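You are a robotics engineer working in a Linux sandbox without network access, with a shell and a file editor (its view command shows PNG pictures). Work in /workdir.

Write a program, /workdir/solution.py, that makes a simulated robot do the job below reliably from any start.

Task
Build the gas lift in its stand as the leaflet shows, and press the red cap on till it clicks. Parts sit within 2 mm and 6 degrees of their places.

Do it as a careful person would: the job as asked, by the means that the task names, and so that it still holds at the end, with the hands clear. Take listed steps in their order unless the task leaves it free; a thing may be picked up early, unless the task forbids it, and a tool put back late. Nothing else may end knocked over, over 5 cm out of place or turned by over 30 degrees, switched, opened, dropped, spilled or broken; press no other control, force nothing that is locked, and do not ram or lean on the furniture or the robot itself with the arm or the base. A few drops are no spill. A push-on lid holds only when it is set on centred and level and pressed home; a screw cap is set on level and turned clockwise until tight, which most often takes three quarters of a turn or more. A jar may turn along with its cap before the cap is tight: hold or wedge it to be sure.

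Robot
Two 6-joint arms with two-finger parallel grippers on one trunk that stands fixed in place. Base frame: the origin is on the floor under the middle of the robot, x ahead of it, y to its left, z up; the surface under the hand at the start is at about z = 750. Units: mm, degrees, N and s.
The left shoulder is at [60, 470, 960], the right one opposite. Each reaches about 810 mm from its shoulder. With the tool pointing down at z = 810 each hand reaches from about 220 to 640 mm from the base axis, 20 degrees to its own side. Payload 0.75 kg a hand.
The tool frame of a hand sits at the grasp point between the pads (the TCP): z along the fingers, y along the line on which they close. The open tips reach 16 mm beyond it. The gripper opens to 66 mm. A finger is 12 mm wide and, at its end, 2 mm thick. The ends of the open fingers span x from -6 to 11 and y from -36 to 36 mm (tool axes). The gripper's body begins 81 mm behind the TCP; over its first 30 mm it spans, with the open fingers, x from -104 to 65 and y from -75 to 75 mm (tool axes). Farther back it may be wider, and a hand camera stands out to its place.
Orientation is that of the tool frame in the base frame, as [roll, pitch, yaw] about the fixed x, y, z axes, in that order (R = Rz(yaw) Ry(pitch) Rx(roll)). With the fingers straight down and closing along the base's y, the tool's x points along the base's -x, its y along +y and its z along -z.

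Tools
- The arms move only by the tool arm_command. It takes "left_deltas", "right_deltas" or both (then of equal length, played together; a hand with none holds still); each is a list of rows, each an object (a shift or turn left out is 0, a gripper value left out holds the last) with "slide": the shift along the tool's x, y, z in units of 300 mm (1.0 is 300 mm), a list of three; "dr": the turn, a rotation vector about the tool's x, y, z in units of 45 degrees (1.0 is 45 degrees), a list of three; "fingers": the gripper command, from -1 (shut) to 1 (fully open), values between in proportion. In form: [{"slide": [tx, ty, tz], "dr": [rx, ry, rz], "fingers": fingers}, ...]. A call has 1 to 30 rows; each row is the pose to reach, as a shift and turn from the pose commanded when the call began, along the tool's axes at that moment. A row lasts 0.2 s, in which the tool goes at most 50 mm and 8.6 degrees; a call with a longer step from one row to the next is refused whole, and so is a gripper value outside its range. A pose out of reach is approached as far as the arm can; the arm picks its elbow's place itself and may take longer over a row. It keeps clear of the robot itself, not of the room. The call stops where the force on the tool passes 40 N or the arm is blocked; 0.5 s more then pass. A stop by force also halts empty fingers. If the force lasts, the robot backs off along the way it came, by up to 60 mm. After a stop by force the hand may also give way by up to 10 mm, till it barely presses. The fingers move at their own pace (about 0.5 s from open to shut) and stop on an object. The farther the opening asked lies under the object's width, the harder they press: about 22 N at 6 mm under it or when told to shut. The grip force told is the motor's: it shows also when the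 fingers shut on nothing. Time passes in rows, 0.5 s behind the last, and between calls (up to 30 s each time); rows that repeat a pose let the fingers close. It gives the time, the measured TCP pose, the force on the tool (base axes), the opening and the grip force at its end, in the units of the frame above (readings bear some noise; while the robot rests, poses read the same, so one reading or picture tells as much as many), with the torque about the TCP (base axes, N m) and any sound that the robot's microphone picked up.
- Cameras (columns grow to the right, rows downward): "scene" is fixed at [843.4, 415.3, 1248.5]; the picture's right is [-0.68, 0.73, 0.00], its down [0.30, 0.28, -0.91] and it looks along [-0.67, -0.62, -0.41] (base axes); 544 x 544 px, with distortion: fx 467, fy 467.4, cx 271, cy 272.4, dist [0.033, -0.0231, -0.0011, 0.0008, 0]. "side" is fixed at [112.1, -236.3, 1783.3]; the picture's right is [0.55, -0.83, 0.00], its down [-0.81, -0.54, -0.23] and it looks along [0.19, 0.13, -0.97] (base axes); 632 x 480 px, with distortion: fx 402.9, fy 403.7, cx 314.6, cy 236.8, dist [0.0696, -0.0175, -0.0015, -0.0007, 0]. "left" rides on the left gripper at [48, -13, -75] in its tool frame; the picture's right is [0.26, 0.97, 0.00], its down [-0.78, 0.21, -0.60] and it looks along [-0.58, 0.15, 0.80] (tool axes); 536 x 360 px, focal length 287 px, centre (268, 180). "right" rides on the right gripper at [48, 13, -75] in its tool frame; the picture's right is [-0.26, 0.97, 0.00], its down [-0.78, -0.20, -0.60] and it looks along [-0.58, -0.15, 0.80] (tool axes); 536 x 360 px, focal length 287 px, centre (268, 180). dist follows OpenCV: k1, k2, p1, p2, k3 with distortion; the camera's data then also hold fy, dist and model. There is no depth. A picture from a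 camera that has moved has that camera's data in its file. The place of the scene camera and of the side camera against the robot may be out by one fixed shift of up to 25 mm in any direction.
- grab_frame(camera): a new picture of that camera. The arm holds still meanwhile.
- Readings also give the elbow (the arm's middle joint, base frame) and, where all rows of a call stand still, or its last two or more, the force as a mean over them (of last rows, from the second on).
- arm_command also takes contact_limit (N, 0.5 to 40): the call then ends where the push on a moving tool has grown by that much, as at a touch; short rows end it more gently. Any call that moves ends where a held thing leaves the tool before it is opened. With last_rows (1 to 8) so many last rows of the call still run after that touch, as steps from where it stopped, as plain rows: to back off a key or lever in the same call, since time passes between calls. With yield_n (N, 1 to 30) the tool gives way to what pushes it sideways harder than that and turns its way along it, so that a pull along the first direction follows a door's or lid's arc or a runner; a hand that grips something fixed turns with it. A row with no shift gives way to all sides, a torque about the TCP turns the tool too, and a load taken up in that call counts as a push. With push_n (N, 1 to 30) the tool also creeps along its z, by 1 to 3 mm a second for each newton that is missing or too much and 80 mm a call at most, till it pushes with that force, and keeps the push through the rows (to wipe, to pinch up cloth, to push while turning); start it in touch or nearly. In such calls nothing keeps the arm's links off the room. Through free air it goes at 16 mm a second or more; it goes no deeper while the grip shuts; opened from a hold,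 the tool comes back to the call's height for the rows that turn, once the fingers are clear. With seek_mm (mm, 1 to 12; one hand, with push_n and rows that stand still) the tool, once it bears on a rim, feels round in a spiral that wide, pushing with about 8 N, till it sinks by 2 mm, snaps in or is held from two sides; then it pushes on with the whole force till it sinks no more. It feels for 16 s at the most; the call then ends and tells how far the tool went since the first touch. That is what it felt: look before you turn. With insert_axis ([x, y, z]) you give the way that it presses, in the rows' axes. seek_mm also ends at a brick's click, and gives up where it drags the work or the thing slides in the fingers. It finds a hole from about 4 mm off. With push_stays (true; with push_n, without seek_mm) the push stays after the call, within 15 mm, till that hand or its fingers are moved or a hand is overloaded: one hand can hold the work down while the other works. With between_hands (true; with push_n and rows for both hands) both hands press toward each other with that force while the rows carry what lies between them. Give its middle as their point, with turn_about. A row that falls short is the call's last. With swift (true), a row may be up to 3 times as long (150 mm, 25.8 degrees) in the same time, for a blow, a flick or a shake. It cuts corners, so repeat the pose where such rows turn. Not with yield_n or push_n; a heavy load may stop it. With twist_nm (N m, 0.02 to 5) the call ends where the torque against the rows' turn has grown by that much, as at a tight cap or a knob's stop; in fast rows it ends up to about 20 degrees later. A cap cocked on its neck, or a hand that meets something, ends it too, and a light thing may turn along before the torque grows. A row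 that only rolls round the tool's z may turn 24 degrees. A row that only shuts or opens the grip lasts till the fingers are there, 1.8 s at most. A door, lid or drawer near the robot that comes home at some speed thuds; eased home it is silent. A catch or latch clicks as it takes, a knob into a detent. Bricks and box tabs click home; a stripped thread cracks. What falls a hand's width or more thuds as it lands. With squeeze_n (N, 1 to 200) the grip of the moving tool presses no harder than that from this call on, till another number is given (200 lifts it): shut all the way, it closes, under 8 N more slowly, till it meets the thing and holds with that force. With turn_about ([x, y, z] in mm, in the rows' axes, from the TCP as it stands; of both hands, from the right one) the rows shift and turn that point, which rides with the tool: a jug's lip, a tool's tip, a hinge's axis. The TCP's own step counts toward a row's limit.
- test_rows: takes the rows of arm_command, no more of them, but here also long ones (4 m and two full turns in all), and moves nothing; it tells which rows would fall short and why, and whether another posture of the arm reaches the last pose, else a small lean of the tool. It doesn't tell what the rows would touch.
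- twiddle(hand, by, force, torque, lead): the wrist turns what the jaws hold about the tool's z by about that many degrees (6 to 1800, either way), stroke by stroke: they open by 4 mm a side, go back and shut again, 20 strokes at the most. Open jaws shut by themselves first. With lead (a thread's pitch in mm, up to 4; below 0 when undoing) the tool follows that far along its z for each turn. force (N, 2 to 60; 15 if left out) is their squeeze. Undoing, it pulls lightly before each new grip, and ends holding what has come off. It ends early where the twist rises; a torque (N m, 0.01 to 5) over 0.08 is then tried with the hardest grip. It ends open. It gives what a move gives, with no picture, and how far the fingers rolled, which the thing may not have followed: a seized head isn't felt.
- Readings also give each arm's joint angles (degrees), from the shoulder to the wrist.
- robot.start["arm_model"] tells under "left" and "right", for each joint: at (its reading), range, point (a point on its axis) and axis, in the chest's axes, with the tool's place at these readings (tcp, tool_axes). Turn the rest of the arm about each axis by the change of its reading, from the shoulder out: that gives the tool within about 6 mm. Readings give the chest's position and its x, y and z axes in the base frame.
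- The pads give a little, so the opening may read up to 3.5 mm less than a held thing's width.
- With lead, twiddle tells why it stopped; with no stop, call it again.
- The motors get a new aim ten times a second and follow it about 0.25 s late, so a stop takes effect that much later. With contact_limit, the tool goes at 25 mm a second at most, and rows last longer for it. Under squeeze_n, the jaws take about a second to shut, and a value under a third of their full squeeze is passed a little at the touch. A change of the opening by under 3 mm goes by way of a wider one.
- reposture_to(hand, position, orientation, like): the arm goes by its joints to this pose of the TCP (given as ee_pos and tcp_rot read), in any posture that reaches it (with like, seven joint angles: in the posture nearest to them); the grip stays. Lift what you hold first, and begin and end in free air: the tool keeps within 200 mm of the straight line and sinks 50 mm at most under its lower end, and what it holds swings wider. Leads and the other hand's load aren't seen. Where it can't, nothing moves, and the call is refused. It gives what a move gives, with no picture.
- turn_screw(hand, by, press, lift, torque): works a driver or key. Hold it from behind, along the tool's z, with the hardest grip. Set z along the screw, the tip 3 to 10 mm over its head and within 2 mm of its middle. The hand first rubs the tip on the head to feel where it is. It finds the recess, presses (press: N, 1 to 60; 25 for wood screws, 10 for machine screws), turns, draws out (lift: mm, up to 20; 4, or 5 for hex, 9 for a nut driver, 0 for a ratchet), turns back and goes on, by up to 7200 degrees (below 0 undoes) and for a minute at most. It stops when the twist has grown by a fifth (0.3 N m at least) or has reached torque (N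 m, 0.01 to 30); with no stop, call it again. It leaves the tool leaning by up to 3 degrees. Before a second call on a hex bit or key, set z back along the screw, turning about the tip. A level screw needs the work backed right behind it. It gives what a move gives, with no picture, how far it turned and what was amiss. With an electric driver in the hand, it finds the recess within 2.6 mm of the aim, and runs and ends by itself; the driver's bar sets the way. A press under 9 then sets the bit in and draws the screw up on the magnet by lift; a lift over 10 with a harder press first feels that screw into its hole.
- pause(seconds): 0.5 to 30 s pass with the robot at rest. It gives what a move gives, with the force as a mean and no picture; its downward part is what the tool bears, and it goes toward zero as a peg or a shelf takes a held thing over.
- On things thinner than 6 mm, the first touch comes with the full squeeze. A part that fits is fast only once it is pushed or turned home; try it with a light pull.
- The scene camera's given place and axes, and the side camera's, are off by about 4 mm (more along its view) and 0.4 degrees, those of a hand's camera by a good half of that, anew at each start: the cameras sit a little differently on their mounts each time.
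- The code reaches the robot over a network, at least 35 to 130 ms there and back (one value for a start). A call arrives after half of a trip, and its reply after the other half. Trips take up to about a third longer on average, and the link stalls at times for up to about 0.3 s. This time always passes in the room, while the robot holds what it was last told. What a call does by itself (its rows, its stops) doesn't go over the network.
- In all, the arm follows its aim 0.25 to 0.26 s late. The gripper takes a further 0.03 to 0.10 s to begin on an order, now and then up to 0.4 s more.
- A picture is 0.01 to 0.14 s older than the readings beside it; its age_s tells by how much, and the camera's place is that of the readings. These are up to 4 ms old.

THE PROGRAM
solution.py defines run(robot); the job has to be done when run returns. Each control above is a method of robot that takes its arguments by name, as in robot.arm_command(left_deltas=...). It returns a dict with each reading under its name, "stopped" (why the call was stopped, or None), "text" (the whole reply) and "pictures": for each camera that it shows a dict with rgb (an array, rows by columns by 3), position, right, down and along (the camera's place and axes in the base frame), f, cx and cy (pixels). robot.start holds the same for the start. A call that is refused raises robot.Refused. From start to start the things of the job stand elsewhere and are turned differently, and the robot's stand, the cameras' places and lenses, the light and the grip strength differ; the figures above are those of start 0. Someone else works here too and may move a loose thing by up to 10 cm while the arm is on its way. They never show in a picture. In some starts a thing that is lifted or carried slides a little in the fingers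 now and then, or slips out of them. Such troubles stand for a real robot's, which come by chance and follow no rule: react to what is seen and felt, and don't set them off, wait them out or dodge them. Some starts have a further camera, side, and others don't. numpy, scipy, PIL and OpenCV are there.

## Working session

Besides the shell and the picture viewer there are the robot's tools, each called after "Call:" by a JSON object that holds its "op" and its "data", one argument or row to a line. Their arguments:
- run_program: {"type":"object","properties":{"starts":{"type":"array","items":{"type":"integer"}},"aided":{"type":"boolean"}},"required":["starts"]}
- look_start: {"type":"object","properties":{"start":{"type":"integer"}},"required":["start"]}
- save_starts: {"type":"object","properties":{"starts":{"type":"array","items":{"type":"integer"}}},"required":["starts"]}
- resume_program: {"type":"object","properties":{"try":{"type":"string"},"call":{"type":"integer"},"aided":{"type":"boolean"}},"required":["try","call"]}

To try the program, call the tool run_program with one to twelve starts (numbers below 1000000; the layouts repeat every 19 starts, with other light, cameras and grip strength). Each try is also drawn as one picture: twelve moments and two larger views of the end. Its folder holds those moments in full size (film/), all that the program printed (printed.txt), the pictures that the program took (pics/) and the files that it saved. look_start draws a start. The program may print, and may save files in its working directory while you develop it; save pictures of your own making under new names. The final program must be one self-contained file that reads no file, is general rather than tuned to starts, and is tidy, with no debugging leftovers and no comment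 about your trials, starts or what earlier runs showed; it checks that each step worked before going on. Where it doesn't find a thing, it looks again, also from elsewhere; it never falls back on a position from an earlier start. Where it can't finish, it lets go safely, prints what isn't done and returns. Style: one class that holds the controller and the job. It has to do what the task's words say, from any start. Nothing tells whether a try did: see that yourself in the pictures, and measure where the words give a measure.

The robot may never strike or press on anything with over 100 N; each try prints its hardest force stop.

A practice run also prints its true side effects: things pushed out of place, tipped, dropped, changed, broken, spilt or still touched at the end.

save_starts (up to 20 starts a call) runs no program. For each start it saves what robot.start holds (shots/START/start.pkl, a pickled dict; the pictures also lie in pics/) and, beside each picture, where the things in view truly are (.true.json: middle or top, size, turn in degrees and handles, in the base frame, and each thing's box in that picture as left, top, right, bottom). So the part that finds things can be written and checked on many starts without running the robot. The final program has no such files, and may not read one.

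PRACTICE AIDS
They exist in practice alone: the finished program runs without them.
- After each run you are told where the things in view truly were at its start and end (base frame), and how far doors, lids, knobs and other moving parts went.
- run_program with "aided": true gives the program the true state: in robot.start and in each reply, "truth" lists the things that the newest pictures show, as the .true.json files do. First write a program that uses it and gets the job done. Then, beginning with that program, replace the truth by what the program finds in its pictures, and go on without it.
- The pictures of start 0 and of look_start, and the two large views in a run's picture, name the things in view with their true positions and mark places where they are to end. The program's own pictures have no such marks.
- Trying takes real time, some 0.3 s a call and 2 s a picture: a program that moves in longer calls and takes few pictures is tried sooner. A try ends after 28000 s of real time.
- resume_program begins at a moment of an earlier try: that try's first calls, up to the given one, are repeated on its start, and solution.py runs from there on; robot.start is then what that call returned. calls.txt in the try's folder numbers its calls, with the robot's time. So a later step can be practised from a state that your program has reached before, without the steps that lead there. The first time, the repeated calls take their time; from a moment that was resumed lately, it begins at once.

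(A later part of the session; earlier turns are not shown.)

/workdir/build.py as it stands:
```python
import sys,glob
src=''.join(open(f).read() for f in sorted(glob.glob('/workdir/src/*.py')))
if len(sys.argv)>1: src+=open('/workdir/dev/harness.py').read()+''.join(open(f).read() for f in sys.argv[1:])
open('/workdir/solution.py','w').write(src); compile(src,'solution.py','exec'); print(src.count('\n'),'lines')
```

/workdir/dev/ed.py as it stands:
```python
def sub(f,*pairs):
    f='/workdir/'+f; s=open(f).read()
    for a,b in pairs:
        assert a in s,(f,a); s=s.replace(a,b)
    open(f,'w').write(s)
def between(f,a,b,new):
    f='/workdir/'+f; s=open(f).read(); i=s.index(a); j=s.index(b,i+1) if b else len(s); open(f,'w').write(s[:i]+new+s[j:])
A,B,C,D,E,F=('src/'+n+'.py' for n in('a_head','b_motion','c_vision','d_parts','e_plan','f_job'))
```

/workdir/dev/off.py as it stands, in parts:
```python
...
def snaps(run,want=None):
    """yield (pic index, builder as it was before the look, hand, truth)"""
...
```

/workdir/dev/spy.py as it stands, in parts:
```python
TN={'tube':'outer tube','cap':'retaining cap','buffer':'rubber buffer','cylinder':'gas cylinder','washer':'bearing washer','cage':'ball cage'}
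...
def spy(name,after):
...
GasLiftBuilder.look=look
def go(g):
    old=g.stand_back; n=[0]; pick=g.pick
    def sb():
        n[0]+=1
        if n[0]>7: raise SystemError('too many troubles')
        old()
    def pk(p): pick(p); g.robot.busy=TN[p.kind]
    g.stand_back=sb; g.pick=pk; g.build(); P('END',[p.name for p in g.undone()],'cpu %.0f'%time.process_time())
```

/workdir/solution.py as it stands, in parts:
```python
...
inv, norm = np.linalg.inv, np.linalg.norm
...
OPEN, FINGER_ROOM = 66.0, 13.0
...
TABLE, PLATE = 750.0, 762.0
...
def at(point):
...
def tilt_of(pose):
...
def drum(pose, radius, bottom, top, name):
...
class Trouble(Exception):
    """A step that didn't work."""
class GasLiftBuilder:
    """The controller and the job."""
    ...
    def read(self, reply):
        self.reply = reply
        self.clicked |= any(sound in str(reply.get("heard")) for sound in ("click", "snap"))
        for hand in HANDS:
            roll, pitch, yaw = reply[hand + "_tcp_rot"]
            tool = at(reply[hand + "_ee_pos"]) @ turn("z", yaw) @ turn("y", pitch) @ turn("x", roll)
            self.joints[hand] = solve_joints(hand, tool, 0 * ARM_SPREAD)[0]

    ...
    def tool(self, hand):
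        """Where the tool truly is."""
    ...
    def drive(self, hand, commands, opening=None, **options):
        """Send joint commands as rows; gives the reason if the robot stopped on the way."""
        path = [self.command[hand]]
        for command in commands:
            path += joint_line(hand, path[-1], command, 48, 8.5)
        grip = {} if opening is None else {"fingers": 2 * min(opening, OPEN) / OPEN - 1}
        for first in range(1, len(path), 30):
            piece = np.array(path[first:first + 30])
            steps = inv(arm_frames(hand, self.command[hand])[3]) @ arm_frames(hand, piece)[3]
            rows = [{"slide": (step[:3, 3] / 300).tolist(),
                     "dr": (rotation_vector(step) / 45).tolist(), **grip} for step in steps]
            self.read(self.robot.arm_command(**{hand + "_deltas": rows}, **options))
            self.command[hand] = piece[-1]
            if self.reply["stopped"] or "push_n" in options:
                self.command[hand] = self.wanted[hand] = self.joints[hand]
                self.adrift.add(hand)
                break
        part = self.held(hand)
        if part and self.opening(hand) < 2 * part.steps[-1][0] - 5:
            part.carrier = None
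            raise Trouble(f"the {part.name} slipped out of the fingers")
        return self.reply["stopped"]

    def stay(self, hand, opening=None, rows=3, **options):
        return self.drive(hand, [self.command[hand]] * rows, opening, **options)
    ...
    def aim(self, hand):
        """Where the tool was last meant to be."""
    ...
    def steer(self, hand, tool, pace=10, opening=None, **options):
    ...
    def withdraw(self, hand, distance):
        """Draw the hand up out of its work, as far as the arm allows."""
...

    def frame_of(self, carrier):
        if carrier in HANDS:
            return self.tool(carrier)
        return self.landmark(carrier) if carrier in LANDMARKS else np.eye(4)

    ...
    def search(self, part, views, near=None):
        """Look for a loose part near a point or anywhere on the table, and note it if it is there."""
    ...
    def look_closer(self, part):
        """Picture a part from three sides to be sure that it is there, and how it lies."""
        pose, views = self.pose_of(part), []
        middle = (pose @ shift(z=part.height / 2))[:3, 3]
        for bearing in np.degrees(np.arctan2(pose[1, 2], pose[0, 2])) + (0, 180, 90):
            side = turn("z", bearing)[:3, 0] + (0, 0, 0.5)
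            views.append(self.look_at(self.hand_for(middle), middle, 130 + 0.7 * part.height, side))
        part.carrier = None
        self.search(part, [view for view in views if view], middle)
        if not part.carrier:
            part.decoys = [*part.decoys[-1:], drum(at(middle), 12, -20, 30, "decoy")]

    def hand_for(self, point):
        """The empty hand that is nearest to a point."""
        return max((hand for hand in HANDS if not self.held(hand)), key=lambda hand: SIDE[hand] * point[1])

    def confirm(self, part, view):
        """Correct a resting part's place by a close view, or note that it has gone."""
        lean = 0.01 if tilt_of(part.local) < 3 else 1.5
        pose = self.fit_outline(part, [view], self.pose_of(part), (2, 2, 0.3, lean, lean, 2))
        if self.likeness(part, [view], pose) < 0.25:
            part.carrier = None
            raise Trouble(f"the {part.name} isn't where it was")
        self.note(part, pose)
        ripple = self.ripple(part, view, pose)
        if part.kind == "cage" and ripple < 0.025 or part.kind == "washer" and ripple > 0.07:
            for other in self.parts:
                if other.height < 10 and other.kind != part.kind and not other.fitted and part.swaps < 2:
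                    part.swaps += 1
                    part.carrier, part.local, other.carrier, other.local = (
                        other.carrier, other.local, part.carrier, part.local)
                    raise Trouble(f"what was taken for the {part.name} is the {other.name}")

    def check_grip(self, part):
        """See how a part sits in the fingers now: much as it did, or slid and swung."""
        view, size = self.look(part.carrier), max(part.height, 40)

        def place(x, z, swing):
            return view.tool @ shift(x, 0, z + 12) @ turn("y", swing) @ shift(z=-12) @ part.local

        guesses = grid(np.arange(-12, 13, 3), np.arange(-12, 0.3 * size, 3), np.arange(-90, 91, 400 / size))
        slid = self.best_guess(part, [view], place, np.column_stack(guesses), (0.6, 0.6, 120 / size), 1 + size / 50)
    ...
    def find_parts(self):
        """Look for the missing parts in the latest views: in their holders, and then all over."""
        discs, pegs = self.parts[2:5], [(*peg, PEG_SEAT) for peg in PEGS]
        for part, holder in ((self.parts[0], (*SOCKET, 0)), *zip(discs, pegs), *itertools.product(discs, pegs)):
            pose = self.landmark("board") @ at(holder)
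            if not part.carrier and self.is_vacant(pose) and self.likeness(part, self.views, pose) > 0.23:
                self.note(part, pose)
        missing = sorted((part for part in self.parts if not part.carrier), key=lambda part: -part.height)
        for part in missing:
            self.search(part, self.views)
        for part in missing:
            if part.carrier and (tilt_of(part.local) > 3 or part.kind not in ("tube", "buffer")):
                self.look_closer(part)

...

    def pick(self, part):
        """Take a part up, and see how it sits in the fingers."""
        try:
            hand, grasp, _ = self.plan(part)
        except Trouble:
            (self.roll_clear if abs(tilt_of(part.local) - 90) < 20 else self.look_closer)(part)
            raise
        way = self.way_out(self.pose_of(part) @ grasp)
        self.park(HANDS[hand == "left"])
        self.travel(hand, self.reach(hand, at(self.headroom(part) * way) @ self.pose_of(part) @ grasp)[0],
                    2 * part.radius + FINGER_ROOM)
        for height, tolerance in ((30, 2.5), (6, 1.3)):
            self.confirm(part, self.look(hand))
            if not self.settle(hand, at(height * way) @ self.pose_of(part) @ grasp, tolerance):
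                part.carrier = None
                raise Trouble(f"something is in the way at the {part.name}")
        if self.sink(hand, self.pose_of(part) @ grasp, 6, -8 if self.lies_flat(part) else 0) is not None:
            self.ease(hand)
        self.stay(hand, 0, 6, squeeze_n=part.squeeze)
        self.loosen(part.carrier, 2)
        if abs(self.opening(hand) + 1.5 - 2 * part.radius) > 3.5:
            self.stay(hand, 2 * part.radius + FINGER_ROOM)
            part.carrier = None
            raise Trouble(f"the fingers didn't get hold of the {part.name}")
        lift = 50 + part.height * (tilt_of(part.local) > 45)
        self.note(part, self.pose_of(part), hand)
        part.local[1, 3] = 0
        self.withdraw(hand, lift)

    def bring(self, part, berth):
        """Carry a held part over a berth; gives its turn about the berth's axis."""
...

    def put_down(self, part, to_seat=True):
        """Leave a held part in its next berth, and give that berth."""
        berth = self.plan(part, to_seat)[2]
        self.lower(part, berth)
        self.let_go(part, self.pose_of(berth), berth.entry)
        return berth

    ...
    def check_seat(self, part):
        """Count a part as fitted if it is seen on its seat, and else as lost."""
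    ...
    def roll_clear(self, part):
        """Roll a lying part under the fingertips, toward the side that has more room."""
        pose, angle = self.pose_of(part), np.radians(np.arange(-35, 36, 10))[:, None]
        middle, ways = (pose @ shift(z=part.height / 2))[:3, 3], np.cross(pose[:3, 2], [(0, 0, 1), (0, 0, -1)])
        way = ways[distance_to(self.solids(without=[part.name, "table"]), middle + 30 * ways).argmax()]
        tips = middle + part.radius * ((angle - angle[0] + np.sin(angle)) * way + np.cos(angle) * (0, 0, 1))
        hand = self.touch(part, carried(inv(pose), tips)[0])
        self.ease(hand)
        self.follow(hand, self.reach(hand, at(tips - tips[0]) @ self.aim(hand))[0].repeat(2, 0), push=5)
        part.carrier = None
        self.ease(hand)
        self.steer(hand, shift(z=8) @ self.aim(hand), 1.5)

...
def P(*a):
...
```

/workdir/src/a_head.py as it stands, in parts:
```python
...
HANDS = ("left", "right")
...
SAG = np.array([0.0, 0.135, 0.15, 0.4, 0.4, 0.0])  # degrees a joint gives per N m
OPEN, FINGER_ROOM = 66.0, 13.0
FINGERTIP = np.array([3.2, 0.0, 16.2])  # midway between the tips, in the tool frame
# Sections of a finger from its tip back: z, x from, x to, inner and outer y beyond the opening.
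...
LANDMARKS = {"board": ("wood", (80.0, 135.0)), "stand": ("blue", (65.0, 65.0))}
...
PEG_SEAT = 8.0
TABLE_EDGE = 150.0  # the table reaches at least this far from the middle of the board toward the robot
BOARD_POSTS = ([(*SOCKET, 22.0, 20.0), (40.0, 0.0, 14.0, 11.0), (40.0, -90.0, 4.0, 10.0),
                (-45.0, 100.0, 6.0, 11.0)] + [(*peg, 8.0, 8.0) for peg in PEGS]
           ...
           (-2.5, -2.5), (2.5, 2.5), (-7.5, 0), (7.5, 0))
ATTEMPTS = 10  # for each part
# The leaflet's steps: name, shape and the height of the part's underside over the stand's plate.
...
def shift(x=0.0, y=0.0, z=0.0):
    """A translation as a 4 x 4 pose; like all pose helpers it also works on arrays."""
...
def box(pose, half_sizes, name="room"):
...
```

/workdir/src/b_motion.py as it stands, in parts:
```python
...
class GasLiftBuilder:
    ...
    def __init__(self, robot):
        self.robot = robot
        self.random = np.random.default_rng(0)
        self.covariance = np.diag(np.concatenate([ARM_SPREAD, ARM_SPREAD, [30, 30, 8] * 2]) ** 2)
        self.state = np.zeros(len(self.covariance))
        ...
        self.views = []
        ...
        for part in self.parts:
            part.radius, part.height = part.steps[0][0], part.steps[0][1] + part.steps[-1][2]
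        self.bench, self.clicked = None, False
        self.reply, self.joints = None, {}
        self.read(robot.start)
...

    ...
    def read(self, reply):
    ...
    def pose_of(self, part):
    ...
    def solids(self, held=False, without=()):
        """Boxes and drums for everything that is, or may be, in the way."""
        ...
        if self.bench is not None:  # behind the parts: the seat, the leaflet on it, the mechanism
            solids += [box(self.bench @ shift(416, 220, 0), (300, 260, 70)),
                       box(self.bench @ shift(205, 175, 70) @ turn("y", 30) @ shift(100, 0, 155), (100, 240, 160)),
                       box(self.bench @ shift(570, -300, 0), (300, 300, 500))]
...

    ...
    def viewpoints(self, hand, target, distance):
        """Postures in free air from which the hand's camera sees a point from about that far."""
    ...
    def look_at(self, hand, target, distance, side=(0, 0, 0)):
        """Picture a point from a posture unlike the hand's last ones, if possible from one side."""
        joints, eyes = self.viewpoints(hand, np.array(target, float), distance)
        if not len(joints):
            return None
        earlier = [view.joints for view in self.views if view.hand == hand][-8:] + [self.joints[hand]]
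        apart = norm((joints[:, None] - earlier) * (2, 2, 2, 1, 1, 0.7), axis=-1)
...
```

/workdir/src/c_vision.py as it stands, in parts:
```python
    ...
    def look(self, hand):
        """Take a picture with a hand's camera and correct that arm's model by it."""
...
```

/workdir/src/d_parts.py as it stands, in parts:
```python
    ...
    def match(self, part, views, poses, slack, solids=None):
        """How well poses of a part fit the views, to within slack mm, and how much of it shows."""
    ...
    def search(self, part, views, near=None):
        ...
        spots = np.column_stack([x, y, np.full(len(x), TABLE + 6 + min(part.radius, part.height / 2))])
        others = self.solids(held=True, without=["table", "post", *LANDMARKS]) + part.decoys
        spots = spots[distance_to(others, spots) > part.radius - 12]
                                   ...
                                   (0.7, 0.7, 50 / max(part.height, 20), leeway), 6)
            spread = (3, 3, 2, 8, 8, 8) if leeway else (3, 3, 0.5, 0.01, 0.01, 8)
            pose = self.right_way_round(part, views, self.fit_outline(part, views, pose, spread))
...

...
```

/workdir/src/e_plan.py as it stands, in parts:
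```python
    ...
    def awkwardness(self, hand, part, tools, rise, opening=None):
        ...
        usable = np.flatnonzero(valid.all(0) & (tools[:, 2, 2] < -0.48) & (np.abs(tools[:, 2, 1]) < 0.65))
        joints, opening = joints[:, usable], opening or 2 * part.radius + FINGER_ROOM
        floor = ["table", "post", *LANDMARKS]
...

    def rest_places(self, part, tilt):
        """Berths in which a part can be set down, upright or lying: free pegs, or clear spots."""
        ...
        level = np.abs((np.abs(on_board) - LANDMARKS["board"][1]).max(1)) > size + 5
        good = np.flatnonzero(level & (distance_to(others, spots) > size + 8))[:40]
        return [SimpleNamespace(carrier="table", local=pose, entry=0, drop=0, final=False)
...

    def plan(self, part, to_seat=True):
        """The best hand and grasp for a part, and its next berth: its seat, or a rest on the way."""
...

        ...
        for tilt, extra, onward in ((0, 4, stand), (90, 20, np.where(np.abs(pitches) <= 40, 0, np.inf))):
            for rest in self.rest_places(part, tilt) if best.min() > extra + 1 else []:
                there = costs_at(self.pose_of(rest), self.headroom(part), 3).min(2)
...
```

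```bash
cd /workdir && cat > /tmp/e.py <<'E'
exec(open('dev/ed.py').read())
sub(A,("OPEN, FINGER_ROOM = 66.0, 13.0\n","OPEN = 66.0\nFINGER_ROOM, TIGHT_ROOM = 13.0, 7.0  # how much wider than a part the fingers open for it\n"),
("TABLE_EDGE = 150.0  # the table reaches at least this far from the middle of the board toward the robot\n",
 "TABLE_EDGE = 150.0  # the table reaches at least this far before the middle of the board\nSEAT_FRONT = (116.0, 156.0)  # the chair seat begins between these distances behind it\n"),
("ATTEMPTS = 10  # for each part","ATTEMPTS = 14  # for each part"))
sub(B,("""            part.radius, part.height = part.steps[0][0], part.steps[0][1] + part.steps[-1][2]
        self.bench, self.clicked = None, False""","""            part.radius, part.height = part.steps[0][0], part.steps[0][1] + part.steps[-1][2]
            part.opening = 2 * part.radius + FINGER_ROOM
        self.bench, self.seat_front, self.clicked = None, SEAT_FRONT[0], False"""),
("""            solids += [box(self.bench @ shift(416, 220, 0), (300, 260, 70)),
""","""            solids += [box(self.bench @ shift(self.seat_front + 300, 220), (300, 260, 70), "verge"),
                       box(self.bench @ shift(SEAT_FRONT[1] + 300, 220), (300, 260, 70)),
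"""),
("""        joints, eyes = self.viewpoints(hand, np.array(target, float), distance)
        if not len(joints):
            return None
""","""        for farther in (1, 1.4, 2):
            joints, eyes = self.viewpoints(hand, np.array(target, float), farther * distance)
            if len(joints):
                break
        else:
            return None
"""))
sub(D,('without=["table", "post", *LANDMARKS]) + part.decoys','without=["table", "post", "verge", *LANDMARKS]) + part.decoys'),
("(3, 3, 0.5, 0.01, 0.01, 8)","(3, 3, 0.03, 0.01, 0.01, 8)"))
sub(E,("opening or 2 * part.radius + FINGER_ROOM","opening or part.opening"),
("def rest_places(self, part, tilt):","def rest_places(self, part, tilt, margin):"),("> size + 8))[:40]","> size + margin))[:40]"),
("self.rest_places(part, tilt) if","self.rest_places(part, tilt, margin) if"),
("def plan(self, part, to_seat=True):","def plan(self, part, to_seat=True, margin=8):"))
E
python /tmp/e.py; grep -n "FINGER_ROOM" src/*.py | cut -c1-150; cat > dev/t7.py <<'E'
exec(open('/workdir/dev/off.py').read())
for run in sys.argv[1:]:
  rows=[]
  for k,g,h,t in snaps(run,range(20,90)):
    p=g.parts[5]
    if p.carrier in (None,*HANDS) or p.fitted or p.carrier=='stand': continue
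    v=g.look(h); S=g.solids(held=True,without=[p.name]); pose=g.pose_of(p)
    m,s=g.match(p,[v],np.array([pose,shift(45,20)@pose,shift(-20,-60)@pose]),2,S)
    if s[0]>0.1: rows.append((k,s[0],*(m/(s+.01))))
  print(run,' '.join('%d:%.2f/%.2f(%.2f)'%(r[0],r[1],r[2],max(r[3:])) for r in rows))
E
python dev/t7.py runs/023_start{97,99,105,106,107,109}
```

```text
src/a_head.py:31:FINGER_ROOM, TIGHT_ROOM = 13.0, 7.0  # how much wider than a part the fingers open for it
src/b_motion.py:21:            part.opening = 2 * part.radius + FINGER_ROOM
src/f_job.py:68:                    2 * part.radius + FINGER_ROOM)
src/f_job.py:79:            self.stay(hand, 2 * part.radius + FINGER_ROOM)
src/f_job.py:144:        openings = np.linspace(2 * part.radius + FINGER_ROOM, OPEN, 4)
runs/023_start97 20:0.34/0.69(0.04) 22:0.27/0.72(0.14) 28:0.74/0.59(0.35) 29:0.77/0.62(0.15) 39:0.17/0.70(0.46) 40:0.11/0.68(0.45) 45:0.23/0.55(0.30) 46:0.77/0.64(0.13) 53:0.77/0.66(0.28) 54:0.67/0.65(0.10) 62:0.77/0.70(0.22) 63:0.49/0.72(0.11) 64:0.54/0.72(0.17) 68:0.47/0.64(0.13) 69:0.54/0.69(0.24)
runs/023_start99 23:0.34/0.71(0.08) 24:0.28/0.71(0.04) 25:0.71/0.71(0.26) 26:0.70/0.58(0.22) 27:0.22/0.57(0.19) 28:0.23/0.68(0.39) 29:0.18/0.70(0.40) 30:0.22/0.58(0.13) 31:0.65/0.56(0.06) 37:0.11/0.62(0.00) 39:0.11/0.62(0.00) 40:0.17/0.72(0.01) 41:0.13/0.72(0.04) 42:0.13/0.70(0.03) 44:0.31/0.63(0.15) 45:0.43/0.65(0.05) 46:0.20/0.71(0.15) 47:0.16/0.71(0.13) 48:0.19/0.68(0.12) 49:0.10/0.66(0.19) 52:0.20/0.60(0.07) 53:0.78/0.68(0.17) 60:0.78/0.71(0.20) 61:0.64/0.53(0.07) 68:0.46/0.57(0.19) 69:0.73/0.61(0.14) 70:0.33/0.63(0.12) 71:0.45/0.75(0.10)
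runs/023_start105 24:0.11/0.70(0.08) 25:0.10/0.70(0.06) 28:0.49/0.79(0.24) 29:0.78/0.77(0.16) 33:0.68/0.69(0.25) 34:0.69/0.73(0.39) 35:0.32/0.77(0.21) 36:0.48/0.73(0.17) 37:0.78/0.72(0.18) 41:0.68/0.73(0.28) 42:0.70/0.76(0.30) 43:0.64/0.74(0.23) 44:0.66/0.80(0.25) 45:0.78/0.79(0.21) 49:0.68/0.70(0.11) 50:0.70/0.69(0.11) 51:0.66/0.72(0.05) 52:0.58/0.77(0.20) 53:0.78/0.75(0.06) 57:0.68/0.68(0.13) 58:0.70/0.68(0.09) 59:0.66/0.68(0.01) 60:0.36/0.66(0.07) 61:0.70/0.75(0.21) 62:0.46/0.45(0.14) 63:0.53/0.73(0.12)
runs/023_start106 20:0.76/0.63(0.04) 21:0.76/0.49(0.21) 22:0.41/0.66(-0.01) 25:0.51/0.60(0.15) 26:0.12/0.52(0.03) 32:0.47/0.51(0.33) 39:0.12/0.34(0.01) 40:0.59/0.51(0.09) 47:0.67/0.55(0.15) 48:0.62/0.39(-0.00) 55:0.64/0.41(0.05) 56:0.64/0.41(-0.02) 57:0.11/0.53(0.00) 59:0.16/0.60(0.11) 70:0.62/0.44(0.15) 71:0.37/0.59(0.20) 72:0.47/0.60(0.32) 76:0.55/0.66(0.09) 77:0.57/0.69(0.17)
runs/023_start107 20:0.44/0.65(0.16) 23:0.30/0.67(0.34) 25:0.13/0.65(-0.03) 29:0.78/0.55(0.54) 33:0.16/0.58(0.31) 37:0.55/0.64(0.33) 41:0.10/0.76(0.10) 45:0.32/0.74(0.00) 53:0.78/0.55(0.59) 54:0.17/0.78(0.00) 55:0.13/0.76(0.00) 56:0.19/0.79(-0.01) 66:0.19/0.45(0.17) 67:0.78/0.53(0.14) 68:0.49/0.66(0.13) 69:0.54/0.68(0.09) 73:0.42/0.35(0.07) 74:0.47/0.75(0.05)
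runs/023_start109 20:0.16/0.67(0.11) 21:0.11/0.65(0.00) 28:0.15/0.69(0.00) 29:0.72/0.55(0.21) 37:0.16/0.38(0.19) 52:0.73/0.50(0.34) 54:0.14/0.75(0.00) 55:0.10/0.73(0.08) 56:0.17/0.72(0.04) 67:0.47/0.53(0.00) 68:0.52/0.73(0.13) 69:0.55/0.75(0.16) 73:0.49/0.42(0.08) 74:0.54/0.72(0.14)
```

```bash
cd /workdir && cat > /tmp/e.py <<'E'
exec(open('dev/ed.py').read())
sub(D,('''        part.carrier = None
        self.search(part, [view for view in views if view], middle)
        if not part.carrier:
            part.decoys = [*part.decoys[-1:], drum(at(middle), 12, -20, 30, "decoy")]
''','''        if any(views):
            part.carrier = None
            self.search(part, [view for view in views if view], middle)
        if not part.carrier:
            part.decoys.append(drum(at(middle), 12, -20, 30, "decoy"))
'''),
('''        """Correct a resting part's place by a close view, or note that it has gone."""
''','''        """Correct a resting part's place by a close view, or note that it or a tall part has gone."""
        for other in self.parts:
            if other.height > 100 and other is not part and other.carrier in ("table", "board"):
                solids = self.solids(without=[other.name])
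                merit, shown = self.match(other, [view], self.pose_of(other)[None], 2, solids)
                if shown[0] > 0.3 and merit[0] < 0.25 * shown[0]:
                    other.carrier = None
                    raise Trouble(f"the {other.name} isn't where it was")
'''),("(2, 2, 0.3, lean, lean, 2)","(2, 2, 0.15, lean, lean, 2)"))
sub(F,('''        for part in missing:
            if part.carrier and (tilt_of''','''        for part in missing:
            if not part.carrier:
                part.decoys = []
            elif (tilt_of'''),('''elif (tilt_of(part.local) > 3 or part.kind not in ("tube", "buffer")):''','''elif tilt_of(part.local) > 3 or part.kind not in ("tube", "buffer"):'''),
('''    def pick(self, part):
        """Take a part up, and see how it sits in the fingers."""
        try:
            hand, grasp, _ = self.plan(part)
        except Trouble:
            (self.roll_clear if abs(tilt_of(part.local) - 90) < 20 else self.look_closer)(part)
            raise
''','''    def make_room(self, part):
        """Where no grasp fits: look closer and open less wide, then move the tube or the part itself."""
        tube, middle = self.parts[5], self.middle_of(part)
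        if part.opening > 2 * part.radius + TIGHT_ROOM:
            part.opening = 2 * part.radius + TIGHT_ROOM
            self.seat_front = np.clip(middle[0] + part.radius + 18 - self.bench[0, 3], *SEAT_FRONT)
            self.look_closer(part)
        elif part is not tube and not tube.fitted and norm((self.middle_of(tube) - middle)[:2]) < 95:
            self.pick(tube, *self.plan(tube, False, 75)[:2])
            self.put_down(tube, False, 75)
        elif abs(tilt_of(part.local) - 90) < 20:
            self.roll_clear(part)
        else:
            self.look_closer(part)

    def pick(self, part, hand, grasp):
        """Take a part up, and see how it sits in the fingers."""
'''),
('''@ grasp)[0],
                    2 * part.radius + FINGER_ROOM)''','''@ grasp)[0], part.opening)'''),
("self.stay(hand, 2 * part.radius + FINGER_ROOM)","self.stay(hand, part.opening)"),
("np.linspace(2 * part.radius + FINGER_ROOM, OPEN, 4)","np.linspace(part.opening, OPEN, 4)"),
("        self.withdraw(hand, lift)\n","        self.withdraw(hand, lift)\n        self.check_grip(part)\n"),
("def put_down(self, part, to_seat=True):","def put_down(self, part, to_seat=True, margin=8):"),("self.plan(part, to_seat)[2]","self.plan(part, to_seat, margin)[2]"),
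('''        if not part.carrier:
            return self.check_seat(part)
        if part.carrier not in HANDS:
            self.pick(part)
        self.check_grip(part)
''','''        for other in self.parts:
            if other is not part and other.carrier in HANDS:
                self.put_down(other, to_seat=False)
        if not part.carrier:
            return self.check_seat(part)
        if part.carrier in HANDS:
            self.check_grip(part)
        else:
            try:
                hand, grasp, _ = self.plan(part)
            except Trouble:
                self.make_room(part)
                raise
            self.pick(part, hand, grasp)
'''),
('''        for hand in HANDS:
            self.withdraw(hand, max(TABLE + 240 - self.tool(hand)[2, 3], 0))
''','''        for hand in HANDS:
            with contextlib.suppress(Trouble, self.robot.Refused):
                self.withdraw(hand, max(TABLE + 240 - self.tool(hand)[2, 3], 0))
'''),
("middle, ways = (pose @ shift(z=part.height / 2))[:3, 3], np.cross","middle, ways = self.middle_of(part), np.cross"))
sub(D,('''        pose, views = self.pose_of(part), []
        middle = (pose @ shift(z=part.height / 2))[:3, 3]
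''','''        pose, middle, views = self.pose_of(part), self.middle_of(part), []
'''))
sub(B,('''    def frame_of(self''','''    def middle_of(self, part):
        return (self.pose_of(part) @ shift(z=part.height / 2))[:3, 3]

    def frame_of(self'''))
sub('dev/spy.py',("def pk(p): pick(p); g.robot.busy=TN[p.kind]","def pk(p,*a): g.robot.busy=None; pick(p,*a); g.robot.busy=TN[p.kind]"),("if n[0]>7:","if n[0]>MAXT[0]:"),("def go(g):","MAXT=[9]\ndef go(g):"))
E
python /tmp/e.py; cat dev/resume.py dev/e16.py; cat > dev/e17.py <<'E'
# practice of recovery: let a part fall from the fingers on purpose
def main(rec):
    g=GasLiftBuilder(rec); MAXT[0]=14
    r=np.random.default_rng(int(abs(rec.start['left_ee_pos'][0])*10+abs(rec.start['right_force'][0])*1000))
    todo={p.name for p in g.parts[:4]}-{'rubber buffer'}; bring=g.bring
    def br(p,berth):
        if p.name in todo:
            todo.discard(p.name); h=p.carrier
            if p.height<10 and r.random()<0.5: bring(p,berth); d=shift(*r.uniform(-45,45,2))
            else: d=shift(r.uniform(-70,-20),r.uniform(0,70),0)
            with contextlib.suppress(Trouble): g.steer(h,d@g.aim(h))
            P('DROPPING',p.name); g.stay(h,50); g.stay(h,0,6)
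        return bring(p,berth)
    g.bring=br; und=g.undone; g.undone=lambda:[p for p in und() if p.name in [q.name for q in g.parts[:4]]]
    go(g)
E
python build.py dev/spy.py dev/e17.py && python -c "import ast;ast.parse(open('solution.py').read())"
```

```text
"""resume.py RUN PIC -> writes dev/_snap.py that restores the builder as it was before that picture"""
import sys,pickle,base64,zlib
run,want=sys.argv[1],int(sys.argv[2]); f=open(run+'/snaps.pkl','rb')
log=pickle.load(open(run+'/log.pkl','rb')); calls=[i for i,(n,kw,r) in enumerate(log) if n=='grab_frame']
for k in range(want+1): s=pickle.load(f)
open('/workdir/dev/_snap.py','w').write('''import base64,zlib
def restored(rec):
    s=pickle.loads(zlib.decompress(base64.b64decode(%r))); rec.start=s['reply']; g=GasLiftBuilder(rec)
    for new,old in zip(g.parts,s.pop('parts')): new.carrier,new.local,new.fitted=old.carrier,old.local,old.fitted
    vars(g).update(s); g.troubled=False; g.adrift=set(); return g
'''%base64.b64encode(zlib.compress(pickle.dumps(s))))
print('call',calls[want])
def main(rec):
    g=restored(rec); g.look(next(iter(rec.robot.start['pictures'])))
    for p in g.parts: p.fitted=p.carrier=='stand' and abs(p.local[2,3]-p.seat)<3
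    go(g)
1662 lines
```

```bash
cd /workdir && sed -i "s/todo={p.name for p in g.parts\[:4\]}-{'rubber buffer'};/todo={'lower washer','ball cage'} if r.random()<0.55 else {'gas cylinder','lower washer'};/" dev/e17.py && python build.py dev/spy.py dev/e17.py
```

```text
1662 lines
```

Call:
{"op": "run_program", "data": {
  "starts": [108,112,113,115,116,120],
  "aided": true
}}

```text
start 108: the program ran to its end; ended at 773 s after 312 calls; force stops 0; side effects: none; picture: runs/024_start108/film.png
truly, at the start (base frame, mm): gas lift stand middle [363.0, -4.0, 771.0], turned 174.0 degrees; gas cylinder middle [376.0, -137.0, 851.0], turned -89.0 degrees; rubber buffer middle [251.0, -17.0, 758.0], turned 134.0 degrees; bearing washer middle [292.0, -193.0, 771.0], turned -89.0 degrees; ball cage middle [293.0, -258.0, 772.0], turned -89.0 degrees; bearing washer middle [294.0, -323.0, 771.0], turned -89.0 degrees; outer tube middle [393.0, -192.0, 825.0], turned 178.0 degrees; retaining cap middle [408.0, -259.0, 771.0], turned -7.0 degrees; screw middle [536.0, 174.0, 821.0], turned -90.0 degrees; gas lift parts board middle [337.0, -228.0, 766.0], turned -89.0 degrees; gas lift leaflet middle [670.0, -60.0, 963.0], turned -90.0 degrees; screw middle [663.0, 167.0, 821.0], turned -90.0 degrees; chair seat middle [728.0, -18.0, 790.0], turned -90.0 degrees; tension knob middle [664.0, -489.0, 846.0], turned to 720.0 degrees (shut 0.0, open 2160.0); gas lift column middle [746.0, -484.0, 1078.0], slid to 100.0 (shut 0.0, open 100.0); flat screwdriver middle [718.0, -292.0, 764.0], turned 6.0 degrees
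truly, at the end (base frame, mm): gas lift stand middle [363.0, -4.0, 771.0], turned 174.0 degrees; gas cylinder middle [363.0, -4.0, 855.0], turned -101.0 degrees; rubber buffer middle [363.0, -4.0, 884.0], turned 24.0 degrees; bearing washer middle [402.0, 0.0, 767.0], turned -36.0 degrees; ball cage middle [293.0, -259.0, 772.0], turned -89.0 degrees; bearing washer middle [294.0, -324.0, 771.0], turned -89.0 degrees; outer tube middle [392.0, -192.0, 825.0], turned 178.0 degrees; retaining cap middle [408.0, -259.0, 771.0], turned -7.0 degrees; gas lift parts board middle [337.0, -228.0, 766.0], turned -89.0 degrees; screw middle [536.0, 174.0, 821.0], turned -90.0 degrees; gas lift leaflet middle [670.0, -60.0, 963.0], turned -90.0 degrees; chair seat middle [728.0, -18.0, 790.0], turned -90.0 degrees; screw middle [663.0, 167.0, 821.0], turned -90.0 degrees; flat screwdriver middle [718.0, -292.0, 764.0], turned 6.0 degrees; cross-head screwdriver middle [566.0, 350.0, 764.0], turned -95.0 degrees
truly, parts that move: tension knob turns from 0 (shut) to 2160 (open) degrees: 720 at the start, 720 to 720 on the way, 720 at the end; gas lift column slides from 0 (shut) to 100 (open) mm: 100 at the start, 100 to 100 on the way, 100 at the end; rocking housing turns from 0 (shut) to 12 (open) degrees: -0 at the start, -0 to -0 on the way, -0 at the end
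Trouble: the lower washer slipped out of the fingers.
Trouble: neither hand can deal with the lower washer.
Trouble: neither hand can deal with the lower washer.
Trouble: neither hand can deal with the lower washer.
Trouble: neither hand can deal with the lower washer.
Trouble: neither hand can deal with the lower washer.
Trouble: neither hand can deal with the lower washer.
Trouble: neither hand can deal with the lower washer.
Trouble: neither hand can deal with the lower washer.
Trouble: neither hand can deal with the lower washer.
Trouble: neither hand can deal with the lower washer.
Trouble: neither hand can deal with the lower washer.
Trouble: neither hand can deal with the lower washer.
Trouble: neither hand can deal with the lower washer.
solution.py", line 1589, in run
    try: main(rec)
         ~~~~^^^^^
  File "solution.py", line 1662, in main
    go(g)
    ~~^^^
  File "solution.py", line 1647, in go
    g.stand_back=sb; g.pick=pk; g.build(); P('END',[p.name for p in g.undone()],'cpu %.0f'%time.process_time())
                                ~~~~~~~^^
  File "solution.py", line 1544, in build
    self.stand_back()
    ~~~~~~~~~~~~~~~^^
  File "solution.py", line 1644, in sb
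    if n[0]>MAXT[0]: raise SystemError('too many troubles')
                     ^^^^^^^^^^^^^^^^^^^^^^^^^^^^^^^^^^^^^^
SystemError: too many troubles

start 112: the program ran to its end; ended at 920 s after 456 calls; force stops 0; side effects: gl board tipped; gl board is still touched; picture: runs/024_start112/film.png
truly, at the start (base frame, mm): gas lift stand middle [340.0, 268.0, 771.0], turned 159.0 degrees; gas cylinder middle [461.0, -3.0, 851.0], turned -93.0 degrees; rubber buffer middle [302.0, -52.0, 758.0], turned 92.0 degrees; bearing washer middle [373.0, -53.0, 771.0], turned -93.0 degrees; ball cage middle [369.0, -118.0, 772.0], turned -93.0 degrees; bearing washer middle [366.0, -183.0, 771.0], turned -93.0 degrees; outer tube middle [458.0, -337.0, 775.0], turned 32.0 degrees; retaining cap middle [457.0, 60.0, 761.0], turned -5.0 degrees; gas lift parts board middle [416.0, -91.0, 766.0], turned -93.0 degrees; screw middle [586.0, 324.0, 821.0], turned -90.0 degrees; screw middle [713.0, 316.0, 821.0], turned -90.0 degrees; gas lift leaflet middle [720.0, 90.0, 963.0], turned -90.0 degrees; screw middle [690.0, 469.0, 769.0], turned -159.0 degrees; screw middle [692.0, 475.0, 766.0], turned -45.0 degrees; screw middle [706.0, 474.0, 766.0], turned -141.0 degrees; screw middle [707.0, 478.0, 771.0], turned 26.0 degrees
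truly, at the end (base frame, mm): gas lift stand middle [340.0, 268.0, 771.0], turned 159.0 degrees; gas cylinder middle [340.0, 269.0, 855.0], turned -41.0 degrees; rubber buffer middle [340.0, 269.0, 884.0], turned -171.0 degrees; bearing washer middle [340.0, 268.0, 917.0], turned -14.0 degrees; ball cage middle [249.0, -33.0, 752.0], turned -53.0 degrees; bearing washer middle [330.0, -584.0, 1081.0], turned -85.0 degrees; outer tube middle [458.0, -337.0, 775.0], turned 32.0 degrees; retaining cap middle [457.0, 60.0, 761.0], turned -5.0 degrees; gas lift parts board middle [346.0, -481.0, 1097.0], turned -84.0 degrees
truly, parts that move: tension knob turns from 0 (shut) to 2160 (open) degrees: 720 at the start, 720 to 720 on the way, 720 at the end; rocking housing turns from 0 (shut) to 12 (open) degrees: -0 at the start, -0 to -0 on the way, -0 at the end; height lever turns from 0 (shut) to 10 (open) degrees: -0 at the start, -0 to -0 on the way, -0 at the end; gas lift column slides from 0 (shut) to 100 (open) mm: 100 at the start, 100 to 100 on the way, 100 at the end
Trouble: the lower washer slipped out of the fingers.
Trouble: the ball cage slipped out of the fingers.
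Trouble: the board isn't where it was.
Trouble: the board isn't to be seen.
Trouble: the board isn't to be seen.
Trouble: the board isn't to be seen.
Trouble: the board isn't to be seen.
Trouble: the board isn't to be seen.
Trouble: the board isn't to be seen.
Trouble: the board isn't to be seen.
Trouble: the board isn't to be seen.
Trouble: the board isn't to be seen.
Trouble: the board isn't to be seen.
Trouble: the board isn't to be seen.
solution.py", line 1589, in run
    try: main(rec)
         ~~~~^^^^^
  File "solution.py", line 1662, in main
    go(g)
    ~~^^^
  File "solution.py", line 1647, in go
    g.stand_back=sb; g.pick=pk; g.build(); P('END',[p.name for p in g.undone()],'cpu %.0f'%time.process_time())
                                ~~~~~~~^^
  File "solution.py", line 1544, in build
    self.stand_back()
    ~~~~~~~~~~~~~~~^^
  File "solution.py", line 1644, in sb
    if n[0]>MAXT[0]: raise SystemError('too many troubles')
                     ^^^^^^^^^^^^^^^^^^^^^^^^^^^^^^^^^^^^^^
SystemError: too many troubles

start 113: the program ran to its end; ended at 753 s after 334 calls; force stops 0; side effects: none; picture: runs/024_start113/film.png
truly, at the start (base frame, mm): gas lift stand middle [395.0, 245.0, 771.0], turned 178.0 degrees; gas cylinder middle [415.0, -18.0, 851.0], turned -83.0 degrees; rubber buffer middle [472.0, -211.0, 770.0], turned -112.0 degrees; bearing washer middle [337.0, -83.0, 771.0], turned -83.0 degrees; ball cage middle [345.0, -147.0, 772.0], turned -83.0 degrees; bearing washer middle [353.0, -212.0, 771.0], turned -83.0 degrees; outer tube middle [426.0, -107.0, 825.0], turned -83.0 degrees; retaining cap middle [306.0, 67.0, 759.0], turned 132.0 degrees; gas lift parts board middle [386.0, -112.0, 766.0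], turned -83.0 degrees; screw middle [586.0, 324.0, 821.0], turned -90.0 degrees; gas lift leaflet middle [720.0, 90.0, 963.0], turned -90.0 degrees
truly, at the end (base frame, mm): gas lift stand middle [395.0, 244.0, 771.0], turned 178.0 degrees; gas cylinder middle [395.0, 244.0, 855.0], turned -49.0 degrees; rubber buffer middle [394.0, 244.0, 884.0], turned -110.0 degrees; bearing washer middle [395.0, 245.0, 917.0], turned -3.0 degrees; ball cage middle [395.0, 244.0, 921.0], turned 54.0 degrees; bearing washer middle [352.0, -211.0, 771.0], turned -83.0 degrees; outer tube middle [425.0, -106.0, 825.0], turned -83.0 degrees; retaining cap middle [306.0, 67.0, 759.0], turned 132.0 degrees; screw middle [586.0, 324.0, 821.0], turned -90.0 degrees
truly, parts that move: tension knob turns from 0 (shut) to 2160 (open) degrees: 720 at the start, 720 to 720 on the way, 720 at the end; gas lift column slides from 0 (shut) to 100 (open) mm: 100 at the start, 100 to 100 on the way, 100 at the end; rocking housing turns from 0 (shut) to 12 (open) degrees: -0 at the start, -0 to -0 on the way, -0 at the end; height lever turns from 0 (shut) to 10 (open) degrees: -0 at the start, -0 to -0 on the way, -0 at the end
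Trouble: the lower washer slipped out of the fingers.
Trouble: the ball cage slipped out of the fingers.
The gas lift is built and its cap has clicked.

start 115: the program ran to its end; ended at 661 s after 332 calls; force stops 0; side effects: none; picture: runs/024_start115/film.png
truly, at the start (base frame, mm): gas lift stand middle [431.0, 173.0, 771.0], turned 84.0 degrees; gas cylinder middle [440.0, -50.0, 851.0], turned -90.0 degrees; rubber buffer middle [319.0, 117.0, 758.0], turned -134.0 degrees; bearing washer middle [355.0, -105.0, 771.0], turned -90.0 degrees; ball cage middle [355.0, -170.0, 772.0], turned -90.0 degrees; bearing washer middle [355.0, -235.0, 771.0], turned -90.0 degrees; outer tube middle [356.0, -333.0, 813.0], turned 31.0 degrees; retaining cap middle [303.0, -16.0, 759.0], turned 43.0 degrees; gas lift parts board middle [400.0, -140.0, 766.0], turned -90.0 degrees; gas lift leaflet middle [720.0, 40.0, 963.0], turned -90.0 degrees; screw middle [586.0, 274.0, 821.0], turned -90.0 degrees
truly, at the end (base frame, mm): gas lift stand middle [431.0, 173.0, 771.0], turned 84.0 degrees; gas cylinder middle [431.0, 174.0, 855.0], turned -58.0 degrees; rubber buffer middle [431.0, 173.0, 884.0], turned -80.0 degrees; bearing washer middle [431.0, 174.0, 917.0], turned -14.0 degrees; ball cage middle [431.0, 174.0, 921.0], turned -119.0 degrees; bearing washer middle [355.0, -235.0, 771.0], turned -90.0 degrees; outer tube middle [356.0, -333.0, 813.0], turned 31.0 degrees; retaining cap middle [303.0, -16.0, 759.0], turned 43.0 degrees; screw middle [586.0, 274.0, 821.0], turned -90.0 degrees; gas lift column middle [796.0, -384.0, 1078.0], slid to 100.0 (shut 0.0, open 100.0)
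truly, parts that move: gas lift column slides from 0 (shut) to 100 (open) mm: 100 at the start, 100 to 100 on the way, 100 at the end; tension knob turns from 0 (shut) to 2160 (open) degrees: 720 at the start, 720 to 720 on the way, 720 at the end; rocking housing turns from 0 (shut) to 12 (open) degrees: -0 at the start, -0 to -0 on the way, -0 at the end
Trouble: the left arm can't reach far enough.
Trouble: the lower washer slipped out of the fingers.
The gas lift is built and its cap has clicked.

start 116: the program ran to its end; ended at 835 s after 369 calls; force stops 0; side effects: none; picture: runs/024_start116/film.png
truly, at the start (base frame, mm): gas lift stand middle [298.0, 247.0, 771.0], turned 36.0 degrees; gas cylinder middle [384.0, 74.0, 851.0], turned -95.0 degrees; rubber buffer middle [367.0, -41.0, 770.0], turned 47.0 degrees; bearing washer middle [295.0, 27.0, 771.0], turned -95.0 degrees; ball cage middle [289.0, -38.0, 772.0], turned -95.0 degrees; bearing washer middle [283.0, -103.0, 771.0], turned -95.0 degrees; outer tube middle [383.0, -130.0, 825.0], turned -104.0 degrees; retaining cap middle [379.0, -220.0, 759.0], turned -147.0 degrees; gas lift parts board middle [337.0, -12.0, 766.0], turned -95.0 degrees; screw middle [536.0, 374.0, 821.0], turned -90.0 degrees; gas lift leaflet middle [670.0, 140.0, 963.0], turned -90.0 degrees; tension knob middle [664.0, -289.0, 846.0], turned to 720.0 degrees (shut 0.0, open 2160.0); flat screwdriver middle [718.0, -92.0, 764.0], turned 6.0 degrees; chair seat middle [728.0, 182.0, 790.0], turned -90.0 degrees; gas lift column middle [746.0, -284.0, 1078.0], slid to 100.0 (shut 0.0, open 100.0)
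truly, at the end (base frame, mm): gas lift stand middle [298.0, 247.0, 771.0], turned 36.0 degrees; gas cylinder middle [297.0, 247.0, 855.0], turned -84.0 degrees; rubber buffer middle [297.0, 246.0, 884.0], turned -11.0 degrees; bearing washer middle [297.0, 247.0, 917.0], turned -84.0 degrees; ball cage middle [297.0, 247.0, 921.0], turned -52.0 degrees; bearing washer middle [282.0, -101.0, 771.0], turned -95.0 degrees; outer tube middle [382.0, -128.0, 825.0], turned -104.0 degrees; retaining cap middle [379.0, -220.0, 759.0], turned -147.0 degrees; screw middle [536.0, 374.0, 821.0], turned -90.0 degrees; gas lift column middle [746.0, -284.0, 1078.0], slid to 100.0 (shut 0.0, open 100.0)
truly, parts that move: tension knob turns from 0 (shut) to 2160 (open) degrees: 720 at the start, 720 to 720 on the way, 720 at the end; gas lift column slides from 0 (shut) to 100 (open) mm: 100 at the start, 100 to 100 on the way, 100 at the end; rocking housing turns from 0 (shut) to 12 (open) degrees: -0 at the start, -0 to -0 on the way, -0 at the end; height lever turns from 0 (shut) to 10 (open) degrees: -0 at the start, -0 to -0 on the way, -0 at the end
Trouble: the lower washer slipped out of the fingers.
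Trouble: the lower washer isn't where it was.
Trouble: the ball cage slipped out of the fingers.
Trouble: neither hand can deal with the ball cage.
The gas lift is built and its cap has clicked.

start 120: the program ran to its end; ended at 1488 s after 546 calls; force stops 0; side effects: none; picture: runs/024_start120/film.png
truly, at the start (base frame, mm): gas lift stand middle [317.0, 139.0, 771.0], turned -15.0 degrees; gas cylinder middle [379.0, -13.0, 851.0], turned -87.0 degrees; rubber buffer middle [433.0, 113.0, 758.0], turned -76.0 degrees; bearing washer middle [297.0, -73.0, 771.0], turned -87.0 degrees; ball cage middle [301.0, -138.0, 772.0], turned -87.0 degrees; bearing washer middle [304.0, -203.0, 771.0], turned -87.0 degrees; outer tube middle [418.0, -313.0, 813.0], turned -57.0 degrees; retaining cap middle [254.0, -221.0, 759.0], turned 141.0 degrees; gas lift parts board middle [344.0, -106.0, 766.0], turned -87.0 degrees; screw middle [536.0, 274.0, 821.0], turned -90.0 degrees; gas lift leaflet middle [670.0, 40.0, 963.0], turned -90.0 degrees; tension knob middle [664.0, -389.0, 846.0], turned to 720.0 degrees (shut 0.0, open 2160.0); flat screwdriver middle [718.0, -192.0, 764.0], turned 6.0 degrees; screw middle [663.0, 267.0, 821.0], turned -90.0 degrees; gas lift column middle [746.0, -384.0, 1078.0], slid to 100.0 (shut 0.0, open 100.0); chair seat middle [728.0, 82.0, 790.0], turned -90.0 degrees
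truly, at the end (base frame, mm): gas lift stand middle [317.0, 139.0, 771.0], turned -15.0 degrees; gas cylinder middle [252.0, 66.0, 769.0], turned 15.0 degrees; rubber buffer middle [433.0, 113.0, 758.0], turned -76.0 degrees; bearing washer middle [283.0, -69.0, 771.0], turned -83.0 degrees; ball cage middle [291.0, -134.0, 772.0], turned -82.0 degrees; bearing washer middle [300.0, -198.0, 771.0], turned -82.0 degrees; outer tube middle [418.0, -313.0, 813.0], turned -57.0 degrees; retaining cap middle [254.0, -221.0, 759.0], turned 141.0 degrees; screw middle [536.0, 274.0, 821.0], turned -90.0 degrees; screw middle [663.0, 267.0, 821.0], turned -90.0 degrees; gas lift leaflet middle [670.0, 40.0, 963.0], turned -90.0 degrees; screw middle [640.0, 419.0, 769.0], turned -159.0 degrees; screw middle [642.0, 425.0, 766.0], turned -45.0 degrees; cross-head screwdriver middle [566.0, 450.0, 764.0], turned -95.0 degrees; screw middle [656.0, 424.0, 766.0], turned -141.0 degrees; screw middle [657.0, 428.0, 771.0], turned 26.0 degrees
truly, parts that move: tension knob turns from 0 (shut) to 2160 (open) degrees: 720 at the start, 720 to 720 on the way, 720 at the end; gas lift column slides from 0 (shut) to 100 (open) mm: 100 at the start, 100 to 100 on the way, 100 at the end; rocking housing turns from 0 (shut) to 12 (open) degrees: -0 at the start, -0 to -0 on the way, -0 at the end; height lever turns from 0 (shut) to 10 (open) degrees: -0 at the start, -0 to -0 on the way, -0 at the end
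Trouble: the gas cylinder slipped out of the fingers.
Trouble: the gas cylinder isn't on its seat.
Trouble: the gas cylinder isn't on its seat.
Trouble: the gas cylinder isn't on its seat.
Trouble: the gas cylinder isn't on its seat.
Trouble: the gas cylinder isn't on its seat.
Trouble: the gas cylinder isn't on its seat.
Trouble: the gas cylinder isn't on its seat.
Trouble: the gas cylinder isn't on its seat.
Trouble: the gas cylinder isn't on its seat.
Trouble: the gas cylinder isn't on its seat.
Trouble: the gas cylinder isn't on its seat.
Trouble: the gas cylinder isn't on its seat.
Trouble: the gas cylinder isn't on its seat.
solution.py", line 1589, in run
    try: main(rec)
         ~~~~^^^^^
  File "solution.py", line 1662, in main
    go(g)
    ~~^^^
  File "solution.py", line 1647, in go
    g.stand_back=sb; g.pick=pk; g.build(); P('END',[p.name for p in g.undone()],'cpu %.0f'%time.process_time())
                                ~~~~~~~^^
  File "solution.py", line 1544, in build
    self.stand_back()
    ~~~~~~~~~~~~~~~^^
  File "solution.py", line 1644, in sb
    if n[0]>MAXT[0]: raise SystemError('too many troubles')
                     ^^^^^^^^^^^^^^^^^^^^^^^^^^^^^^^^^^^^^^
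SystemError: too many troubles
```

```bash
cd /workdir; grep -n "DROPPING ball" runs/024_start112/out.txt; awk '/DROPPING ball/{f=1} f' runs/024_start112/out.txt | cut -c1-150 | head -24; cat dev/calls.py
```

```text
52:DROPPING ball cage
DROPPING ball cage
#238 p69 lower TROUBLE the ball cage slipped out of the fingers [0.63 0.64]
#267 p81 search cage [456 -88 764]/0 [0.21 0.66 0.64]
#273 p84 search cage [452 -88 767]/10 [0.64 0.51 0.58]
#273 p84 === ball cage right pitch -0 relay q[40 51 63 11 67 55]
#275 p85 confirm 0.53 m[116.6 -355.5 5.3]/10 t[-9 -312 -1]/44 b rip nan
#277 p86 confirm 0.49 m[116.9 -354.9 5.3]/10 t[-9 -312 -1]/44 b rip nan
#283 p86 sink 6..-8 -> 0.5 F[2.4 2 2 2.9 3.9 7.5] lag[1.5 0.8 5.2]
  #287 MOVED ball cage [331.0, -44.0, 761.0] [328.0, -44.0, 752.0] 0
  #287 MOVED gas lift parts board [414.0, -87.0, 766.0] [409.0, -92.0, 790.0] 18
#287 p87 cg [0.48 0.31] w25.9 [3.7 0.1 13.3][14.5 0.1] m[109.7 -363.3 46.5]/8 t[-12 -312 -10]/0 ?b
#287 p87 rest [373 -49 770]/0
  #289 MOVED gas lift parts board [409.0, -92.0, 790.0] [333.0, -54.0, 788.0] 12
#289 p88 cg [0.45 0.44] w25.9 [3.3 -0.1 14.2][17.3 0.5] m[35.7 -319.4 40.6]/3 t[-91 -301 -10]/0 ?b
#289 p88 lower TROUBLE the board isn't where it was [0.45 0.44]
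  #294 MOVED gas lift parts board [333.0, -54.0, 788.0] [348.0, -479.0, 1096.0] 60
#304 p94 survey TROUBLE the board isn't to be seen [0.45 0.44]
#320 p100 survey TROUBLE the board isn't to be seen [0.45 0.44]
#335 p106 survey TROUBLE the board isn't to be seen [0.45 0.44]
#350 p112 survey TROUBLE the board isn't to be seen [0.45 0.44]
#365 p118 survey TROUBLE the board isn't to be seen [0.45 0.44]
#381 p124 survey TROUBLE the board isn't to be seen [0.45 0.44]
#396 p130 survey TROUBLE the board isn't to be seen [0.45 0.44]
#411 p136 survey TROUBLE the board isn't to be seen [0.45 0.44]
import pickle,sys,numpy as np
L=pickle.load(open(sys.argv[1]+'/log.pkl','rb'))
for i in range(int(sys.argv[2]),min(int(sys.argv[3])+1,len(L))):
    n,kw,r=L[i]
    if n=='arm_command' and not isinstance(r,str):
        h='left' if 'left_deltas' in kw else 'right'; rows=kw[h+'_deltas']
        print(i,h[0],len(rows),round(rows[0].get('fingers',9),2),r['time_s'],r[h+'_ee_pos'],r[h+'_force'],'w',r[h+'_gripper_width'],r[h+'_grasp_force'],[l[:90] for l in r['text'].split('\n') if not l.startswith(('left_','right_','chest','time_s')) and 'joints allow' not in l] or '')
    else: print(i,n)
```

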